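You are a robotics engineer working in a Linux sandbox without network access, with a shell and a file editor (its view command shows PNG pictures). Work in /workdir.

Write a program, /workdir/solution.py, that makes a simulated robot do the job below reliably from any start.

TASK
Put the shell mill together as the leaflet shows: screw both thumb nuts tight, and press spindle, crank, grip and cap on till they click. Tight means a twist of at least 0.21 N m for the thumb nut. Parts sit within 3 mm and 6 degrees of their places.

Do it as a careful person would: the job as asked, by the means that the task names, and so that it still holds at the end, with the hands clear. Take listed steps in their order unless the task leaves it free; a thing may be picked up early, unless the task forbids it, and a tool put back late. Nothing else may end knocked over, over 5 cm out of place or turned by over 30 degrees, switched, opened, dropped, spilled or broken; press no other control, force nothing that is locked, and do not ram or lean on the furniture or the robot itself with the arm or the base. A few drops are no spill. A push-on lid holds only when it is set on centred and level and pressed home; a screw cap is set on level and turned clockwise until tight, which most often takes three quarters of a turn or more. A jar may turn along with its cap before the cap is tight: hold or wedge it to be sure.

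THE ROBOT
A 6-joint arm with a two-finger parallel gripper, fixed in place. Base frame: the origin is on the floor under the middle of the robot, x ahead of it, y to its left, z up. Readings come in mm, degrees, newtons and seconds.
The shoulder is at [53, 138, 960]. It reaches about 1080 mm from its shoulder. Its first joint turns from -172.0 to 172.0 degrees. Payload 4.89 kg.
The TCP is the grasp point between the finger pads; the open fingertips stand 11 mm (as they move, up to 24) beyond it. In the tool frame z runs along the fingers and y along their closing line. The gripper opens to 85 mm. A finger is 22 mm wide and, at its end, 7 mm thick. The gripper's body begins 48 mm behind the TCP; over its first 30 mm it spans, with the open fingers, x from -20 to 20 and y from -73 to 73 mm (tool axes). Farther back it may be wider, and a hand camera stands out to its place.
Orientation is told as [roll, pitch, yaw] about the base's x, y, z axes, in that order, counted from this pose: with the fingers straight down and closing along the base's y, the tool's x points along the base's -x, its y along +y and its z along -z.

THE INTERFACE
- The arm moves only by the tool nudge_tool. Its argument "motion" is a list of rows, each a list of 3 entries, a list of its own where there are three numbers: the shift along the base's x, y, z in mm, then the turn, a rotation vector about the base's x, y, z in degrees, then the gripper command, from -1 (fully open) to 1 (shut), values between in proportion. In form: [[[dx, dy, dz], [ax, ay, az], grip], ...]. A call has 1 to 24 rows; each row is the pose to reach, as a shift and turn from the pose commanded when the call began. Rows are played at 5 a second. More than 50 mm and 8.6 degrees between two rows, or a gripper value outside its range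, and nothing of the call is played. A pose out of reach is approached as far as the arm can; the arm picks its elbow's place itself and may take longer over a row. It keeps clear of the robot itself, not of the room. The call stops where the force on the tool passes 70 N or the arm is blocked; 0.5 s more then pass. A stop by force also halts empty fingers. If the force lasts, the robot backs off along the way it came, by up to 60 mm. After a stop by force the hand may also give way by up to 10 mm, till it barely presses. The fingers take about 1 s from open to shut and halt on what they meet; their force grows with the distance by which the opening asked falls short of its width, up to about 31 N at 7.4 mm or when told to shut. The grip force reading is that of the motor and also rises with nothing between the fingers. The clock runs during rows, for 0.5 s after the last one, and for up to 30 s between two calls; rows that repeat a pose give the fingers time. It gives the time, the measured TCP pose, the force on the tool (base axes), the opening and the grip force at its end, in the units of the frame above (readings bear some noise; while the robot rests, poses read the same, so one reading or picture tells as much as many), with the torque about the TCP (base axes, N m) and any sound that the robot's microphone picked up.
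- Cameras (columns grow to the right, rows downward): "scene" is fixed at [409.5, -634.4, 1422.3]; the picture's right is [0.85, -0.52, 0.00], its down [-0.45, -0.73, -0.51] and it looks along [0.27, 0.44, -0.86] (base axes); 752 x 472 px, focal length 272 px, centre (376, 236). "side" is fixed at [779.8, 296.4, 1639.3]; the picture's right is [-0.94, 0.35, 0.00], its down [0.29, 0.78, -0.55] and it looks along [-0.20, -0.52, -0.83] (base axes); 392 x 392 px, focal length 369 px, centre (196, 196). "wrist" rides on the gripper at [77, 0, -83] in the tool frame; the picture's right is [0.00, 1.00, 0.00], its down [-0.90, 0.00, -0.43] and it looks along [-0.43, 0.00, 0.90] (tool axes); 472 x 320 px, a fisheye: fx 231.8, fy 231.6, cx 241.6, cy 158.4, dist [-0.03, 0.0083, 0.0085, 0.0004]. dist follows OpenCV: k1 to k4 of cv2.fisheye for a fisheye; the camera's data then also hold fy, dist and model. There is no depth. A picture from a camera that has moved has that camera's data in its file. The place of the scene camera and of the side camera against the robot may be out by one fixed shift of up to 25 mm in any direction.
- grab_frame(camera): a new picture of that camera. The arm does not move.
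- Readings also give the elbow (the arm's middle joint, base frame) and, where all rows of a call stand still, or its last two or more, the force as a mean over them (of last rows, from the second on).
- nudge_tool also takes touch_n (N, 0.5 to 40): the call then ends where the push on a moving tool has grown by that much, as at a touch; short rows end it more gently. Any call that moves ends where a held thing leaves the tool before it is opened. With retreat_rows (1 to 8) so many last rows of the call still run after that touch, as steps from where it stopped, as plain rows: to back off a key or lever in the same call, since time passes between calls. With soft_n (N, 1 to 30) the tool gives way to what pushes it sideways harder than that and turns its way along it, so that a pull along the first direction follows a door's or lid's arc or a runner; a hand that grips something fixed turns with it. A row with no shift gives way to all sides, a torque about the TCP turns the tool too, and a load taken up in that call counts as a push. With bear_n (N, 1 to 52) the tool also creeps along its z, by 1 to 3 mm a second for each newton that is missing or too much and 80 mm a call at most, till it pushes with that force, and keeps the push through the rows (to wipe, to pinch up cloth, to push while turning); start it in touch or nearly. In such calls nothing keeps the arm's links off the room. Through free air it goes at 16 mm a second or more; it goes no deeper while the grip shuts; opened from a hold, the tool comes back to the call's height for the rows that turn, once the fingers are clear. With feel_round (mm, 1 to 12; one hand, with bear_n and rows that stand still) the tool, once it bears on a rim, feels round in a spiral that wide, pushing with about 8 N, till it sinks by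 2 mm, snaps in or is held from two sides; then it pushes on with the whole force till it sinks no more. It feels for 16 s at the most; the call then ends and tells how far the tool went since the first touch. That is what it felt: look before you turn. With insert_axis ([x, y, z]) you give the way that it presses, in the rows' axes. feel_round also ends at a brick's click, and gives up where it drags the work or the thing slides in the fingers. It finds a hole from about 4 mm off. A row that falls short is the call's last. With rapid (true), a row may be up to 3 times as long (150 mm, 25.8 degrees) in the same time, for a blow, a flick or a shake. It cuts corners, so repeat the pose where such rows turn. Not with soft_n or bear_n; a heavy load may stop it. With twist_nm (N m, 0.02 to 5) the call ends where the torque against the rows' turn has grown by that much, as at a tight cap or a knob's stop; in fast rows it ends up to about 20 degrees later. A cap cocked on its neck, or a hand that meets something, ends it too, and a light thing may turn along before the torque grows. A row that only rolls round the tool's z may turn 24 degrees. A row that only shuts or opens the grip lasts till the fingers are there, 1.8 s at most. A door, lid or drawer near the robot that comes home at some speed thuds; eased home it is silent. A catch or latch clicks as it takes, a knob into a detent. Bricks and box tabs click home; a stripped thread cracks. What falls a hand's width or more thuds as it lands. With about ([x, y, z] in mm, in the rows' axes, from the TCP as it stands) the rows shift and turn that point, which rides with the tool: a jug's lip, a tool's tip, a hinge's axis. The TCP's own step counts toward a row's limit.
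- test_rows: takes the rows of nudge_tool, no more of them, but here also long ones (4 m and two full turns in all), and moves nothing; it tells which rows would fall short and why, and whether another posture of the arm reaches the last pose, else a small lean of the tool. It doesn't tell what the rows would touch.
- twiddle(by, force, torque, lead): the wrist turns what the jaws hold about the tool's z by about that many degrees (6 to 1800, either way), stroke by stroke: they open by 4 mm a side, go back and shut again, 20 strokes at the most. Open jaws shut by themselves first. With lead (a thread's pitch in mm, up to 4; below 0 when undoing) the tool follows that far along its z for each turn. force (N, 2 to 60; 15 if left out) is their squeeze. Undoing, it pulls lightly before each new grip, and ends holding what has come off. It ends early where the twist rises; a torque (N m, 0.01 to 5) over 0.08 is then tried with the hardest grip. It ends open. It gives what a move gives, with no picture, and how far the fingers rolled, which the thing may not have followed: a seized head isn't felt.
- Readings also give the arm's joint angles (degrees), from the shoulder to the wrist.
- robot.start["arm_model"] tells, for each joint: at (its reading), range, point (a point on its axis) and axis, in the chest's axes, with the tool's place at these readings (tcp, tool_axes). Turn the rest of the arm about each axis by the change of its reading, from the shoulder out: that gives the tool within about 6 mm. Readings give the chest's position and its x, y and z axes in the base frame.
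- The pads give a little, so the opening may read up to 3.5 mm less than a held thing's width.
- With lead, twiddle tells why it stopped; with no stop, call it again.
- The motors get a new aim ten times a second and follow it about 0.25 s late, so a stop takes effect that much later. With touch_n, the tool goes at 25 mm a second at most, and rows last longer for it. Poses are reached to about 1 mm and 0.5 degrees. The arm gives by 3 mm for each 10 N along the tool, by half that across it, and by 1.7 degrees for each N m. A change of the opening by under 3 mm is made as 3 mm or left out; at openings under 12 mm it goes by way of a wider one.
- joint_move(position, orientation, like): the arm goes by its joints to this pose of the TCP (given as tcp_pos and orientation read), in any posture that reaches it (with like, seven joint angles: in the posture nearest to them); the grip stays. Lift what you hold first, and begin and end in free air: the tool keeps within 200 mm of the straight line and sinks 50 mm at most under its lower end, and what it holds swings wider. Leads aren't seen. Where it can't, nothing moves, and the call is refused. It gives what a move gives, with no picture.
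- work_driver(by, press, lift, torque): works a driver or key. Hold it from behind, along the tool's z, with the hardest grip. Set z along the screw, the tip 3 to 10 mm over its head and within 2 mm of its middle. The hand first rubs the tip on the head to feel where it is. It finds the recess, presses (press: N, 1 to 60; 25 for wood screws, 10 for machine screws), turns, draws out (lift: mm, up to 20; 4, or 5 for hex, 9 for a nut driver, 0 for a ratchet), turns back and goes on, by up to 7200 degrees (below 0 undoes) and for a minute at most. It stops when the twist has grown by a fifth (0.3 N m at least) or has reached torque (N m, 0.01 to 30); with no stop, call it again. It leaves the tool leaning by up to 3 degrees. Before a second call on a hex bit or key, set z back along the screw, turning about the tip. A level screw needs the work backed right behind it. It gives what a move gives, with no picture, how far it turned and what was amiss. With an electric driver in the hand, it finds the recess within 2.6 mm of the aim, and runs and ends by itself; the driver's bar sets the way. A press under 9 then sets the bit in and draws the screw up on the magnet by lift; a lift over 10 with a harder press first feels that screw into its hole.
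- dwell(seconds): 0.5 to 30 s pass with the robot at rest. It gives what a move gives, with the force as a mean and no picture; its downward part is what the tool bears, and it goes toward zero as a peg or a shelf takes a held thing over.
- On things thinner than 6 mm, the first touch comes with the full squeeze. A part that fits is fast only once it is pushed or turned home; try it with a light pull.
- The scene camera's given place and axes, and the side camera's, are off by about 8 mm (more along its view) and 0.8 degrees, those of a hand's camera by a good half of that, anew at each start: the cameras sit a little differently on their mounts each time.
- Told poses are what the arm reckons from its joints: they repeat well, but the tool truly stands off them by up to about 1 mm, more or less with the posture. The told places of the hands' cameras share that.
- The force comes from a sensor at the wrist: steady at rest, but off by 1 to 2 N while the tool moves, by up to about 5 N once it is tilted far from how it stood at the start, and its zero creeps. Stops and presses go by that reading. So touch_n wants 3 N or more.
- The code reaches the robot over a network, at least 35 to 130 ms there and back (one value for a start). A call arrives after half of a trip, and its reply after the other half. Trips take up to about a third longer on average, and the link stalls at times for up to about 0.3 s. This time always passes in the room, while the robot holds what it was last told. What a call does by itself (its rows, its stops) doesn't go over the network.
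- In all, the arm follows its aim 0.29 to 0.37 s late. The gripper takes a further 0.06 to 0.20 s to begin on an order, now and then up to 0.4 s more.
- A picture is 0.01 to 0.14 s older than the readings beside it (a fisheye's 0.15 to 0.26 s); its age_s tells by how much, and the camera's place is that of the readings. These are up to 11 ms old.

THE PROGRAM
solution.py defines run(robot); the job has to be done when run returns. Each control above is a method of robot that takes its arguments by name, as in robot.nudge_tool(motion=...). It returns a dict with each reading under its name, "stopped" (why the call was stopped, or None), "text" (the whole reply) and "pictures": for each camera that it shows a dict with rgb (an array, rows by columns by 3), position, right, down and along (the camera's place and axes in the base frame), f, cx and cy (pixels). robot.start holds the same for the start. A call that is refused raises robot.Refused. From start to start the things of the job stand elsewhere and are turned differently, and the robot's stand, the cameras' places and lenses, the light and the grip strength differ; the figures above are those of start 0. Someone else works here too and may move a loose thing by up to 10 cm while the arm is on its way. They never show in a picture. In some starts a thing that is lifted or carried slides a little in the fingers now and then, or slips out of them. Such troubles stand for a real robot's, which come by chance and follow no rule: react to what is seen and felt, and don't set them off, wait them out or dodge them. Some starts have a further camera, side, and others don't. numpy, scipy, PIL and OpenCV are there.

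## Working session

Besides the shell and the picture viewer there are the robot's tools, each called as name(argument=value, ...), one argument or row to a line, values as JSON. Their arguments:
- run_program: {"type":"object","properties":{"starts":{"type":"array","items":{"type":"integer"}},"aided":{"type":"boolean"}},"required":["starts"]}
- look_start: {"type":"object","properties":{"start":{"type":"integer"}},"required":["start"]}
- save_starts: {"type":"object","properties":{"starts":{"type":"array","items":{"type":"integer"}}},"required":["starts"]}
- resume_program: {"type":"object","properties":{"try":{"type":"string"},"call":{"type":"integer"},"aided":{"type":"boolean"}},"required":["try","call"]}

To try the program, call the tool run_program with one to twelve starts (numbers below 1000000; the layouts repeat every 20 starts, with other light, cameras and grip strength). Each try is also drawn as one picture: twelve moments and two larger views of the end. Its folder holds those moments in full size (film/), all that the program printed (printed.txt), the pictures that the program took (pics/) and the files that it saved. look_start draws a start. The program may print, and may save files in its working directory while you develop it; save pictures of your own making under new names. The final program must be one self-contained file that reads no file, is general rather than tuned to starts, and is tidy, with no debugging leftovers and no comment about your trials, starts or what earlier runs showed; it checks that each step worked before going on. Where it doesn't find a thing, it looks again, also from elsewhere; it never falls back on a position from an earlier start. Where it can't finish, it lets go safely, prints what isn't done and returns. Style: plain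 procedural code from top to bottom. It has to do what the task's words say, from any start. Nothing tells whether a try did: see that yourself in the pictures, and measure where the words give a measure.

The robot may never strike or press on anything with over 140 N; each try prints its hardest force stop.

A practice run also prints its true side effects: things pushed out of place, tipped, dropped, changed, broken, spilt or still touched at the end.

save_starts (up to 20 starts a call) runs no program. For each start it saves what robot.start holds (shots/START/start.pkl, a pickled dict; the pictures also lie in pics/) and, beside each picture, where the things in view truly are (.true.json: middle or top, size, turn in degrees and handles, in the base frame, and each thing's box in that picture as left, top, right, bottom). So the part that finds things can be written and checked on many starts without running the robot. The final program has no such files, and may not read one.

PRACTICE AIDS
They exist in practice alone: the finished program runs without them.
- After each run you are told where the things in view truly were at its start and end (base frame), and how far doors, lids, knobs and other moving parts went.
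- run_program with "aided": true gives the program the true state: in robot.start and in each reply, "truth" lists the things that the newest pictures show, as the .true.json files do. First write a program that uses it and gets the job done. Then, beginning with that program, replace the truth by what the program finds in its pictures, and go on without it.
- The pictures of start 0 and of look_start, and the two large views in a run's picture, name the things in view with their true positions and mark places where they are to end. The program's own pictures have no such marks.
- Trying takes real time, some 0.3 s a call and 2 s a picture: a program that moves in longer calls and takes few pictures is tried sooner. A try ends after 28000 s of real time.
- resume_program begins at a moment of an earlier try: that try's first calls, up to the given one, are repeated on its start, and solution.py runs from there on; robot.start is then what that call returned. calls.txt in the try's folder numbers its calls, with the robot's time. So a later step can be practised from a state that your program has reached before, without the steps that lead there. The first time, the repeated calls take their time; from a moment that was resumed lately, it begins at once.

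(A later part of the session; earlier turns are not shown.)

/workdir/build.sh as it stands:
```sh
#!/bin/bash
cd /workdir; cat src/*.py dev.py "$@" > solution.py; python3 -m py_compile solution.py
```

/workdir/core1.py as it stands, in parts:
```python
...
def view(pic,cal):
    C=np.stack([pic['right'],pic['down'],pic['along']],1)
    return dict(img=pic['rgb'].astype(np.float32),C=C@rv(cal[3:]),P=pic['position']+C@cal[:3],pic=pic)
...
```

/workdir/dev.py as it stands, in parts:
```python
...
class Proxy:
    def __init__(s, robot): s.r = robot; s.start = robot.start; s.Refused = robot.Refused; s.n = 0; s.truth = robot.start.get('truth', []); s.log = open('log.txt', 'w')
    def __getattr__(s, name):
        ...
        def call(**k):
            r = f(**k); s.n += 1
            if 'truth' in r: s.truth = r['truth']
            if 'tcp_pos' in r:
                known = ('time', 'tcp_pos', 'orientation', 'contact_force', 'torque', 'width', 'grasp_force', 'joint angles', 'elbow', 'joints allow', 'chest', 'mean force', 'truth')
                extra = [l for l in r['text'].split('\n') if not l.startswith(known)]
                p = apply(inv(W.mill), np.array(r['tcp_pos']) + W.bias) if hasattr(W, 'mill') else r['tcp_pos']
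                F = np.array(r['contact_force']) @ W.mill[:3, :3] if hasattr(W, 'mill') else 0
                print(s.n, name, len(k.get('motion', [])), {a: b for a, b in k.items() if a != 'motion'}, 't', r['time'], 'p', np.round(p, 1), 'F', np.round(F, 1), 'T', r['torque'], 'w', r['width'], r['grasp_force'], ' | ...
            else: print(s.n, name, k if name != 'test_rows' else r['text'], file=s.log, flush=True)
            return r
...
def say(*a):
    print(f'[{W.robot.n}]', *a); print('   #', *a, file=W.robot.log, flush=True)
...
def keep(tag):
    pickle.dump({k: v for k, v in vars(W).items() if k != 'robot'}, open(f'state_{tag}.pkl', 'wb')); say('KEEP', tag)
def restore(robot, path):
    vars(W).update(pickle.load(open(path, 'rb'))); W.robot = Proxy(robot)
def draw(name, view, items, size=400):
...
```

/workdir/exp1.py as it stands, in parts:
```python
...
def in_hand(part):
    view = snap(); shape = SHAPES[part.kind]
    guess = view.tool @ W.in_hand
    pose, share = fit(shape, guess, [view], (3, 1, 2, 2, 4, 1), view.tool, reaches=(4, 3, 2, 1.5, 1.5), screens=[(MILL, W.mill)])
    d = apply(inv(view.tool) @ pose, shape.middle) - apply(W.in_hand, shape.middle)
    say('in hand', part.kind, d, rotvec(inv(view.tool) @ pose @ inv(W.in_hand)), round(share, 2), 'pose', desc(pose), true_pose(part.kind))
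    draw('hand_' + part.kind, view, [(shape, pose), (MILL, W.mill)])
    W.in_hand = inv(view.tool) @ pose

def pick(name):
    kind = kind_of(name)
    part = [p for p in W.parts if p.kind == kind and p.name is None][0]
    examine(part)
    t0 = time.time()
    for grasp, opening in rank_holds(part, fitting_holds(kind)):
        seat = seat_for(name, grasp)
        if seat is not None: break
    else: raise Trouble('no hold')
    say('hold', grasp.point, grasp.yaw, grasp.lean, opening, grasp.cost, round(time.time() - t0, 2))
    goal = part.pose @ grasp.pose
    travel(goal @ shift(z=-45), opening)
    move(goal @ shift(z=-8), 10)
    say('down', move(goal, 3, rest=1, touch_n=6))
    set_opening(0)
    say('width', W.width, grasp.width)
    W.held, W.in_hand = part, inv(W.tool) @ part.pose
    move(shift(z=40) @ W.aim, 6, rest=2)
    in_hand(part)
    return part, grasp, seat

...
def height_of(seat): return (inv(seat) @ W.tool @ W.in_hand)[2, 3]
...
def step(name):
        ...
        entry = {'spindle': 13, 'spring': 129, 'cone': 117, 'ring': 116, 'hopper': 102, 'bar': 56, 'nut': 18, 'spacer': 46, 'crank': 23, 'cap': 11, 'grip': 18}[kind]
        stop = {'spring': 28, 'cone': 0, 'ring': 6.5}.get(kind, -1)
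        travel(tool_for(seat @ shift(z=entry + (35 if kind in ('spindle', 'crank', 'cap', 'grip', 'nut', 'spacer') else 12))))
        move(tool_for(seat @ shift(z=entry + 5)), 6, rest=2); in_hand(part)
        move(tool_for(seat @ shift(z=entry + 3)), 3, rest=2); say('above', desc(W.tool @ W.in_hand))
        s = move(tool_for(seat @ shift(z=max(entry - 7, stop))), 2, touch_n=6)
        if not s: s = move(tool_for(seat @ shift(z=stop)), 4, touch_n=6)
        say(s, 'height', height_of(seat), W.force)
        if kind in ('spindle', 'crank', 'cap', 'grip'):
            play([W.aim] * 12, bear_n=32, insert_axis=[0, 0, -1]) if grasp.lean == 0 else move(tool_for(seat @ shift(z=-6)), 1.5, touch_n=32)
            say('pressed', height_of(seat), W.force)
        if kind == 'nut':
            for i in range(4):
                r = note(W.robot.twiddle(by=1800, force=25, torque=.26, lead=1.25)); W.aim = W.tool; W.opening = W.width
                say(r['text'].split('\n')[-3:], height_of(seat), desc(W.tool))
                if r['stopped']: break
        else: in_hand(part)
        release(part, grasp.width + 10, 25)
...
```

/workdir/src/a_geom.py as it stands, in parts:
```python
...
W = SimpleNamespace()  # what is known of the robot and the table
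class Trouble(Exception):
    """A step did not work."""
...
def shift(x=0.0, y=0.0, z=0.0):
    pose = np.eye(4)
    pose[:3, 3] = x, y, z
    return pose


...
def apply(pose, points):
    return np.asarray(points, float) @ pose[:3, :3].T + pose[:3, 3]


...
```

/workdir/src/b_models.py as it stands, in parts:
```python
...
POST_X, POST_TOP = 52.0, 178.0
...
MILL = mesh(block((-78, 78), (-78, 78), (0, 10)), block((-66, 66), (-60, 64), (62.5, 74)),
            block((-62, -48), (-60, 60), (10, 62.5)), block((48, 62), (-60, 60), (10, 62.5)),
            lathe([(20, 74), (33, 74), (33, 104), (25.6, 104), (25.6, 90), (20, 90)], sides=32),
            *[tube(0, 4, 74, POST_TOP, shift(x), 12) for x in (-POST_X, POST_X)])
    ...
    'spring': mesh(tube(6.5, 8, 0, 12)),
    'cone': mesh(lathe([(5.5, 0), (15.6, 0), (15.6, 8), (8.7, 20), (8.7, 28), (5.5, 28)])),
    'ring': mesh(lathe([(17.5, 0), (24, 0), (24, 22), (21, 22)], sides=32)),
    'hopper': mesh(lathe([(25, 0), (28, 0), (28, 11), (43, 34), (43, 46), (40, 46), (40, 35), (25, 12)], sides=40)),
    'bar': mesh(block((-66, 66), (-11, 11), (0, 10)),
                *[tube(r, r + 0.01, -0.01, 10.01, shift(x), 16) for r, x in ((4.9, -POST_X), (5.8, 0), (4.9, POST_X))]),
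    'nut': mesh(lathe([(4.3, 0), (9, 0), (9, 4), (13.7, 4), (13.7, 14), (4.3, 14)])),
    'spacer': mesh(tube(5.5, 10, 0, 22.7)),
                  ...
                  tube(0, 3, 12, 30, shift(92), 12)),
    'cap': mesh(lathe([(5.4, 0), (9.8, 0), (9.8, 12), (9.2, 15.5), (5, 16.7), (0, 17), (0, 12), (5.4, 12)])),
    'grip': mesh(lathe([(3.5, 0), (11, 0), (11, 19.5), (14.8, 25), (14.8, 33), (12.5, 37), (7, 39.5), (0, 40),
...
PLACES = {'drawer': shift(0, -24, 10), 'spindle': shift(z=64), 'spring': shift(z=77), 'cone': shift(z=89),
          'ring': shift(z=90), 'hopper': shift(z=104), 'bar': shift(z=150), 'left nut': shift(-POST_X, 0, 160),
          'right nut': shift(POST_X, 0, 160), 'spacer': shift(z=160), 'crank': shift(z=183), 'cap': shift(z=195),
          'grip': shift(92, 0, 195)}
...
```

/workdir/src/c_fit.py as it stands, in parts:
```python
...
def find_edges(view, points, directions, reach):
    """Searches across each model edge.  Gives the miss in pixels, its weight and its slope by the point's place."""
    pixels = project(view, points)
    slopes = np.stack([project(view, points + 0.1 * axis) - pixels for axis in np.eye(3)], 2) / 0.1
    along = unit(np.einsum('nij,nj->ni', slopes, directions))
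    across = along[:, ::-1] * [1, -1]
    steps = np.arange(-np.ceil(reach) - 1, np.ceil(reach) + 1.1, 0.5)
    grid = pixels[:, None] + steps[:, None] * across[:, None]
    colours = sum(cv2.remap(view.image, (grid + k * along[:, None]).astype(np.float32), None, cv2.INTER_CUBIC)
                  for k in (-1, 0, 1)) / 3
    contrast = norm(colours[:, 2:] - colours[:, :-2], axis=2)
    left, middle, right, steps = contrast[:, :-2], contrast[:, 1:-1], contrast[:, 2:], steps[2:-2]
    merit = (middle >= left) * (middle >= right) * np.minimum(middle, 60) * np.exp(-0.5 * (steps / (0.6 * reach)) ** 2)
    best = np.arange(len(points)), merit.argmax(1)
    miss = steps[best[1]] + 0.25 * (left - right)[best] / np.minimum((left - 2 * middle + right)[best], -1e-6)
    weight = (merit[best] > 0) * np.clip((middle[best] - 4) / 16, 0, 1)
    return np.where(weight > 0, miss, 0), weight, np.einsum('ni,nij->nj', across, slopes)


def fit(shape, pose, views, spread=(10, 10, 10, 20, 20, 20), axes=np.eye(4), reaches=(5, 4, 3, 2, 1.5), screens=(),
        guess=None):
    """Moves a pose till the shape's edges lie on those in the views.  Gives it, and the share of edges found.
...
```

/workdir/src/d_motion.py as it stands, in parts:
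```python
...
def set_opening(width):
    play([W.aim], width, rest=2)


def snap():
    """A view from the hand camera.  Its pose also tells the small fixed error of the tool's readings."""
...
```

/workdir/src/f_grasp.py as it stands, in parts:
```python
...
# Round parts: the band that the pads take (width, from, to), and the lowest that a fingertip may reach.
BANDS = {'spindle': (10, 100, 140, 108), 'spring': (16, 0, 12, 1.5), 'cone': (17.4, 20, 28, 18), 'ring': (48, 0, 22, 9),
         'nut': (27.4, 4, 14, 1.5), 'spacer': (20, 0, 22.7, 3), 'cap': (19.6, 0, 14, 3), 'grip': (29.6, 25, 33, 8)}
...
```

```bash
cd /workdir; python3 - <<'E'
import re
def sub(f,a,b):
    s=open(f).read(); assert a in s,(f,a); open(f,'w').write(s.replace(a,b))
sub('src/c_fit.py',"""    contrast = norm(colours""","""    colours = np.maximum(colours, 1.0)
    colours = colours ** 2 / (colours.mean((1, 2), keepdims=True) + 0.6 * colours.max((1, 2), keepdims=True))  # as light
    contrast = norm(colours""")
sub('src/b_models.py',"((4.9, -POST_X), (5.8, 0), (4.9, POST_X))","((5.1, -POST_X), (6.0, 0), (5.1, POST_X))")
sub('src/b_models.py',"[(5.4, 0), (9.8, 0), (9.8, 12), (9.2, 15.5), (5, 16.7), (0, 17), (0, 12), (5.4, 12)]","[(5.4, 0), (10, 0), (10, 11), (9.2, 12), (9.1, 15.6), (5, 16.7), (0, 17), (0, 12), (5.4, 12)]")
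sub('src/b_models.py',"[(4.3, 0), (9, 0), (9, 4), (13.7, 4), (13.7, 14), (4.3, 14)]","[(4.5, 0), (9, 0), (9, 4), (13.8, 4), (13.8, 14), (4.5, 14)]")
sub('src/b_models.py',"[(5.5, 0), (15.6, 0), (15.6, 8), (8.7, 20), (8.7, 28), (5.5, 28)]","[(5.7, 0), (15.7, 0), (15.7, 8.5), (8.5, 20.5), (8.5, 28), (5.7, 28)]")
sub('src/b_models.py',"[(25, 0), (28, 0), (28, 11), (43, 34),","[(25, 0), (28.3, 0), (28.3, 11.5), (43, 33.5),")
sub('src/f_grasp.py',"'cone': (17.4,","'cone': (17,")
sub('dev.py',"r = f(**k); s.n += 1","t0 = time.time(); r = f(**k); s.n += 1; s.spent[name] = s.spent.get(name, 0) + time.time() - t0")
sub('dev.py',"s.n = 0;","s.n = 0; s.spent = {}; s.t0 = time.time();")
sub('dev.py',"say('KEEP', tag)","say('KEEP', tag, 'sim', W.reply['time'], 'real', round(time.time() - W.robot.t0), {k: round(v) for k, v in W.robot.spent.items()})")
sub('dev.py',"def restore(robot, path):\n    vars(W).update(pickle.load(open(path, 'rb'))); W.robot = Proxy(robot)","def restore(robot, run, tag, n):\n    import glob\n    vars(W).update(pickle.load(open(glob.glob(f'/workdir/runs/{run:03d}_*/state_{tag}.pkl')[0], 'rb'))); W.robot = Proxy(robot); W.robot.n = n")
sub('exp1.py',"""    pose, share = fit(shape, guess, [view], (3, 1, 2, 2, 4, 1), view.tool, reaches=(4, 3, 2, 1.5, 1.5), screens=[(MILL, W.mill)])
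""","""    pose, share = fit(shape, guess, [view], (3, 1, 2, 2, 4, 1), view.tool, reaches=(12, 9, 6, 4, 3, 2, 1.5) if part.kind == 'hopper' else (4, 3, 2, 1.5, 1.5), screens=[(MILL, W.mill)])
""")
sub('exp1.py',"    W.in_hand = inv(view.tool) @ pose\n","    if part.kind in ('hopper', 'bar', 'drawer', 'crank'): W.in_hand = inv(view.tool) @ pose\n")
sub('exp1.py',"    set_opening(0)\n    say('width', W.width, grasp.width)\n    W.held, W.in_hand = part, inv(W.tool) @ part.pose\n","""    set_opening(0)
    say('width', W.width, grasp.width)
    W.held, W.in_hand = part, inv(snap().tool) @ part.pose
    W.in_hand = shift(y=-apply(W.in_hand, grasp.point)[1]) @ W.in_hand
""")
sub('exp1.py',"        if kind in ('spindle', 'crank', 'cap', 'grip'):\n","        if height_of(seat) > stop + 9 and kind != 'crank': snap(); raise Trouble('stuck')\n        if kind in ('spindle', 'crank', 'cap', 'grip'):\n")
E
cat > body.py <<'E'
def run(robot):
    restore(robot, 7, 'drawer', 35)
    for name in list(PLACES)[1:7]:
        step(name)
E
./build.sh exp1.py body.py
```

```text
(no output)
```

resume_program(
  try="007_start12",
  call=35,
  aided=true,
)

```text
start 12: the program crashed; ended at 184 s after 65 calls; force stops 0; side effects: sm spindle is still touched; sm cone is still touched; picture: runs/008_start12/film.png
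truly, at the start (base frame, mm): mill drawer middle [646.0, -21.0, 775.0], turned -37.0 degrees; coil spring middle [749.0, -168.0, 756.0], turned 151.0 degrees; cone burr middle [819.0, -113.0, 754.0], turned 76.0 degrees; ring burr middle [681.0, -139.0, 761.0], turned 4.0 degrees; red hopper middle [453.0, -502.0, 773.0], turned -153.0 degrees; bridge bar middle [329.0, -651.0, 755.0], turned 176.0 degrees; blue spacer middle [390.0, -581.0, 762.0], turned -127.0 degrees; mill spindle middle [643.0, -290.0, 821.0], turned -135.0 degrees; thumb nut middle [251.0, -374.0, 757.0], turned 150.0 degrees; thumb nut middle [248.0, -540.0, 757.0], turned -102.0 degrees; crank arm middle [307.0, -379.0, 765.0], turned -135.0 degrees; crank grip middle [333.0, -530.0, 764.0], turned -67.0 degrees; spindle cap middle [802.0, -246.0, 749.0], turned 163.0 degrees; straining cloth middle [261.0, -828.0, 760.0], its own corners [[277.0, -764.0, 741.0], [195.0, -824.0, 741.0], [221.0, -900.0, 741.0], [370.0, -802.0, 741.0]], 29% lying open; mill box middle [516.0, -361.0, 839.0], turned -135.0 degrees; white board middle [481.0, -325.0, 759.0], turned -135.0 degrees
truly, at the end (base frame, mm): mill drawer middle [499.0, -346.0, 789.0], turned -133.0 degrees; coil spring middle [514.0, -365.0, 837.0], turned 144.0 degrees; cone burr middle [520.0, -354.0, 949.0], turned 68.0 degrees; ring burr middle [681.0, -139.0, 761.0], turned 4.0 degrees; red hopper middle [453.0, -502.0, 773.0], turned -153.0 degrees; bridge bar middle [329.0, -651.0, 755.0], turned 176.0 degrees; blue spacer middle [390.0, -581.0, 762.0], turned -127.0 degrees; mill spindle middle [511.0, -368.0, 890.0], turned -141.0 degrees; thumb nut middle [251.0, -374.0, 757.0], turned 150.0 degrees; thumb nut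 middle [248.0, -540.0, 757.0], turned -102.0 degrees; crank arm middle [307.0, -379.0, 765.0], turned -135.0 degrees; crank grip middle [333.0, -530.0, 764.0], turned -67.0 degrees; spindle cap middle [802.0, -246.0, 749.0], turned 163.0 degrees; mill box middle [514.0, -366.0, 843.0], turned -134.0 degrees; white board middle [481.0, -325.0, 759.0], turned -135.0 degrees; shell mill leaflet middle [770.0, -523.0, 873.0], turned -127.0 degrees
 TRUE [('spindle', [0.5, -0.7, 135.0], 0, -143.0)]
[58] KEEP spindle sim 108.2 real 54 {'nudge_tool': 43, 'grab_frame': 10}
[62] spring fit [-301.    28.1    0.9] ax [ 0.7 -0.7] tilt 1.0 yaw -69.3 0.76 mid [-300.93   28.06    6.85] [('spring', [-300.7, 27.7, 5.0], 0, 151.0)]
[62] hold [0. 0. 6.] 180 33 32 6.199999999999999 0.22
[65] down None
[66] width 16.1 16
[69] in hand spring [-0.42  0.35 -0.51] [-0.18  1.14 -0.05] 0.72 pose [-301.8   28.5   40.8] ax [-0.2  1.1] tilt 1.1 yaw -68.1 [('spring', [-301.4, 27.0, 45.0], 2, 155.0)]
[72] in hand spring [-0.31  0.24 -0.48] [ 0.35 -2.76  0.09] 0.6 pose [ -0.2   0.6 211.8] ax [-0.5 -2.5] tilt 2.6 yaw -89.9 [('spring', [-0.2, -1.4, 216.0], 2, 133.0)]
[73] above [ -0.1  -0.2 209.2] ax [-0.2  0.3] tilt 0.3 yaw -90.1
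[75] None height 28.207966338154897 [1.  0.1 1.1]
[76] in hand spring [-1.38  0.72 -0.34] [-0.46 -2.64 -0.07] 0.51 pose [ -1.    1.2 104.9] ax [ 0.3 -2.4] tilt 2.4 yaw -90.3 [('spring', [-0.2, -1.4, 110.0], 2, 133.0)]
[80] TRUE [('spring', [-0.2, -1.4, 82.0], 0, 143.0)]
[80] KEEP spring sim 144.7 real 95 {'nudge_tool': 75, 'grab_frame': 18}
[84] cone fit [-389.2   39.7   -9.3] ax [-0.2 -0.2] tilt 0.2 yaw -143.9 0.75 mid [-389.2    39.71    4.71] [('cone', [-389.1, 38.3, 3.0], 0, 76.0)]
[84] hold [ 0.  0. 24.] 240 33 33 2.5999999999999996 0.23
[87] down None
[88] width 16.7 17
[91] in hand cone [-1.06  0.2   1.67] [0.8  0.75 0.1 ] 0.7 pose [-388.5   39.5   28.7] ax [-0.8  0.7] tilt 1.1 yaw -145.2 [('cone', [-388.4, 37.6, 43.0], 0, 72.0)]
[96] in hand cone [ 1.1   0.45 -0.74] [-0.62 -0.32 -0.13] 0.61 pose [ -3.3  -0.7 212.4] ax [ 1.3 -0.4] tilt 1.4 yaw -150.0 [('cone', [-2.3, -2.1, 223.0], 4, 68.0)]
[97] above [ -2.9  -0.6 210.6] ax [ 0.7 -0.1] tilt 0.7 yaw -149.9
[99] stopped in row 6: the force on the tool changed by as much as was asked; the commanded pose now lies on the row's line, as far along as the tool got height 96.71662939791057 [ 6.6  5.  -0.8]
Traceback (most recent call last):
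  File "solution.py", line 792, in run
    step(name)
    ~~~~^^^^^^
  File "solution.py", line 776, in step
    if height_of(seat) > stop + 9 and kind != 'crank': snap(); raise Trouble('stuck')
                                                               ^^^^^^^^^^^^^^^^^^^^^^
<run_path>.Trouble: stuck
```

```bash
cd /workdir; ls; wc -l src/*.py dev.py exp1.py body.py; cat build.sh lg.sh
```

```text
__pycache__
ba.py
base.py
body.py
build.sh
cal0.npy
cam.py
core0.py
core1.py
dev.py
dims.py
dims2.py
dims3.py
dims_1.py
exp1.py
leaf.py
lg.sh
mont.py
pics
runs
shots
solution.py
src
start0
t_cal.py
tools_truth.py
v
   75 src/a_geom.py
  112 src/b_models.py
  157 src/c_fit.py
  191 src/d_motion.py
   90 src/f_grasp.py
   43 dev.py
  120 exp1.py
    4 body.py
  792 total
#!/bin/bash
cd /workdir; cat src/*.py dev.py "$@" > solution.py; python3 -m py_compile solution.py
#!/bin/bash
# lg.sh run from to
awk -v a=$2 -v b=$3 '$1 ~ /^[0-9]+$/ {n=$1} n>=a && n<=b' /workdir/runs/$(printf %03d $1)_*/log.txt | grep -v grab_frame | sed 's/nudge_tool //; s/{} //; s/the force on the tool changed by as much as was asked/TOUCH/; s/; the commanded pose now lies on the row.s line, as far along as the tool got//; s/  */ /g' | cut -c1-${4:-260}
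```

```bash
cd /workdir; cat src/a_geom.py src/b_models.py
```

```text
"""Puts the shell mill together: finds each part with the hand camera, fits its shape, and sets it in its place.

Lengths are in mm and angles in degrees.  A pose is a 4 x 4 matrix.  The mill's frame has its origin under the
middle of the mill, x to the right, y to the back and z up.  A part's frame stands as the part does in the mill.
"""
from itertools import product
from types import SimpleNamespace

import cv2
import numpy as np
from numpy.linalg import inv, norm
from scipy.spatial.transform import Rotation

W = SimpleNamespace()  # what is known of the robot and the table


class Trouble(Exception):
    """A step did not work."""


# ---------------------------------------------------------------- poses

DOWN = np.diag([-1.0, 1.0, -1.0, 1.0])
UP = np.array([0.0, 0.0, 1.0])


def shift(x=0.0, y=0.0, z=0.0):
    pose = np.eye(4)
    pose[:3, 3] = x, y, z
    return pose


def turn(x=0.0, y=0.0, z=0.0):
    pose = np.eye(4)
    pose[:3, :3] = cv2.Rodrigues(np.radians([float(x), float(y), float(z)]))[0]
    return pose


def apply(pose, points):
    return np.asarray(points, float) @ pose[:3, :3].T + pose[:3, 3]


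def unit(vectors):
    return vectors / (norm(vectors, axis=-1, keepdims=True) + 1e-12)


def rotvec(pose):
    return Rotation.from_matrix(pose[..., :3, :3]).as_rotvec(degrees=True)


def about(point, motion):
    """The motion, made round a point."""
    return shift(*point) @ motion @ shift(*-np.asarray(point, float))


def tilt(pose):
    return np.degrees(np.arccos(np.clip(pose[2, 2], -1, 1)))


def heading(vector):
    return np.degrees(np.arctan2(vector[1], vector[0]))


def hand(yaw, lean=0.0):
    """The fingers down, the hand leaning towards yaw; a lean above zero raises the camera."""
    return turn(z=yaw) @ turn(y=lean) @ DOWN


def line(start, end, step, angle_step=7.0):
    """Evenly spaced poses from one pose to another."""
    way, swing = end[:3, 3] - start[:3, 3], rotvec(end @ inv(start))
    count = int(max(1, np.ceil(norm(way) / step), np.ceil(norm(swing) / angle_step)))
    return [shift(*way * s) @ about(start[:3, 3], turn(*swing * s)) @ start for s in np.arange(1, count + 1) / count]


# ---------------------------------------------------------------- shapes

def lathe(profile, at=np.eye(4), sides=24):
    """A turned solid from its closed profile of (radius, height)."""
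    angles = np.arange(sides) * 2 * np.pi / sides
    grow = 2 / (1 + np.cos(np.pi / sides))
    corners = [(grow * r * np.cos(a), grow * r * np.sin(a), z) for r, z in profile for a in angles]
    rings = [np.arange(sides) + sides * (i % len(profile)) for i in range(len(profile) + 1)]
    faces = [np.stack([a, np.roll(a, -1), np.roll(b, -1), b], 1) for a, b in zip(rings, rings[1:])]
    return apply(at, corners), np.vstack(faces)


def tube(inner, outer, low, high, at=np.eye(4), sides=24):
    return lathe([(inner, low), (outer, low), (outer, high), (inner, high)], at, sides)


def block(xs, ys, zs):
    faces = [(0, 1, 3, 2), (4, 6, 7, 5), (0, 4, 5, 1), (2, 3, 7, 6), (0, 2, 6, 4), (1, 5, 7, 3)]
    return np.array(list(product(sorted(xs), sorted(ys), sorted(zs))), float), np.array(faces)


def mesh(*solids):
    """Joins solids, and lists each edge with its two faces."""
    firsts = np.cumsum([0] + [len(corners) for corners, _ in solids])
    corners = np.vstack([corners for corners, _ in solids])
    faces = np.vstack([faces + first for (_, faces), first in zip(solids, firsts)])
    normals = np.cross(corners[faces[:, 2]] - corners[faces[:, 0]], corners[faces[:, 3]] - corners[faces[:, 1]])
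    real = norm(normals, axis=1) > 1e-6
    faces, normals = faces[real], unit(normals[real])
    sides = {}
    for number, face in enumerate(faces):
        for ends in zip(face, np.roll(face, 1)):
            sides.setdefault(tuple(sorted(ends)), []).append(number)
    edges = np.array([[*ends, *pair] for ends, pair in sides.items() if len(pair) == 2])
    low, high = corners.min(0), corners.max(0)
    return SimpleNamespace(corners=corners, faces=faces, normals=normals, edges=edges, middle=(low + high) / 2,
                           size=high - low, sharp=np.sum(normals[edges[:, 2]] * normals[edges[:, 3]], 1) < 0.6)


def skin(shape, step):
    """Points all over a shape."""
    points = []
    for a, b, c, d in shape.corners[shape.faces]:
        s = np.linspace(0, 1, int(max(norm(b - a), norm(c - d)) / step) + 2)[:, None, None]
        t = np.linspace(0, 1, int(norm(d - a) / step) + 2)[None, :, None]
        points.append(((a + s * (b - a)) * (1 - t) + (d + s * (c - d)) * t).reshape(-1, 3))
    points = np.vstack(points)
    return points[np.unique(np.round(points / (0.7 * step)), axis=0, return_index=True)[1]]


POST_X, POST_TOP = 52.0, 178.0
HOLDER = shift(-140, 40)  # the block in which the spindle stands
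MILL = mesh(block((-78, 78), (-78, 78), (0, 10)), block((-66, 66), (-60, 64), (62.5, 74)),
            block((-62, -48), (-60, 60), (10, 62.5)), block((48, 62), (-60, 60), (10, 62.5)),
            lathe([(20, 74), (33, 74), (33, 104), (25.6, 104), (25.6, 90), (20, 90)], sides=32),
            *[tube(0, 4, 74, POST_TOP, shift(x), 12) for x in (-POST_X, POST_X)])
SHAPES = {
    'drawer': mesh(block((-53.5, 53.5), (-44, -36), (0, 50)), block((-45, 45), (-36, 64), (0, 4)),
                   block((-45, -41), (-36, 64), (0, 44)), block((41, 45), (-36, 64), (0, 44)),
                   block((-45, 45), (60, 64), (0, 44)),
                   lathe([(0, 44), (4, 44), (4, 54), (9, 54), (9, 63.5), (0, 63.5)], shift(z=27) @ turn(x=90), 12)),
    'spindle': mesh(lathe([(0, 0), (3.3, 0), (5, 2), (5, 140), (3.3, 142), (0, 142)], sides=16)),
    'spring': mesh(tube(6.5, 8, 0, 12)),
    'cone': mesh(lathe([(5.7, 0), (15.7, 0), (15.7, 8.5), (8.5, 20.5), (8.5, 28), (5.7, 28)])),
    'ring': mesh(lathe([(17.5, 0), (24, 0), (24, 22), (21, 22)], sides=32)),
    'hopper': mesh(lathe([(25, 0), (28.3, 0), (28.3, 11.5), (43, 33.5), (43, 46), (40, 46), (40, 35), (25, 12)], sides=40)),
    'bar': mesh(block((-66, 66), (-11, 11), (0, 10)),
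                *[tube(r, r + 0.01, -0.01, 10.01, shift(x), 16) for r, x in ((5.1, -POST_X), (6.0, 0), (5.1, POST_X))]),
    'nut': mesh(lathe([(4.5, 0), (9, 0), (9, 4), (13.8, 4), (13.8, 14), (4.5, 14)])),
    'spacer': mesh(tube(5.5, 10, 0, 22.7)),
    'crank': mesh(tube(5.5, 12, 0, 12), block((9.7, 83.5), (-7, 7), (0.01, 9)), tube(0, 11, 0, 12, shift(92)),
                  tube(0, 3, 12, 30, shift(92), 12)),
    'cap': mesh(lathe([(5.4, 0), (10, 0), (10, 11), (9.2, 12), (9.1, 15.6), (5, 16.7), (0, 17), (0, 12), (5.4, 12)])),
    'grip': mesh(lathe([(3.5, 0), (11, 0), (11, 19.5), (14.8, 25), (14.8, 33), (12.5, 37), (7, 39.5), (0, 40),
                        (0, 19), (3.5, 19)])),
}
SKINS = {kind: skin(shape, 2.5) for kind, shape in SHAPES.items()}

# The steps of the leaflet: each part, and where it ends in the mill's frame.
PLACES = {'drawer': shift(0, -24, 10), 'spindle': shift(z=64), 'spring': shift(z=77), 'cone': shift(z=89),
          'ring': shift(z=90), 'hopper': shift(z=104), 'bar': shift(z=150), 'left nut': shift(-POST_X, 0, 160),
          'right nut': shift(POST_X, 0, 160), 'spacer': shift(z=160), 'crank': shift(z=183), 'cap': shift(z=195),
          'grip': shift(92, 0, 195)}


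def kind_of(name):
    return name.split()[-1]


def fingertip(width):
    """How far the fingertips stand beyond the TCP at this opening."""
    return 24.5 - 56 * (1 - np.sqrt(1 - (width / 114.3 - 0.087) ** 2))


def gripper(width, spare=0.0):
    """The fingers and their links in the tool's frame."""
    tip, half, solids = fingertip(width) + spare, width / 2, []
    for side in (-1, 1):
        solids += [block((-11 - spare, 11 + spare), (side * (half - spare), side * (half + 7 + spare)), (tip - 38, tip)),
                   block((-8, 8), (side * (half + 7), side * (half + 14)), (tip - 40, tip - 14)),
                   block((-19, 19), (side * max(half - 2, 0), side * (half + 27)), (-48, tip - 40))]
    return solids


def hand_points(width):
    """Points all over the hand and its camera, in the tool's frame."""
    span = 55 + 18 * width / 85
    body = mesh(block((-20, 20), (-span, span), (-85, -48)), tube(0, 44, -170, -80, sides=12),
                block((30, 70), (-12, 12), (-135, -100)), block((60, 108), (-24, 24), (-125, -70)))
    return np.vstack([skin(mesh(*gripper(width)), 5.0), skin(body, 16.0)])
```

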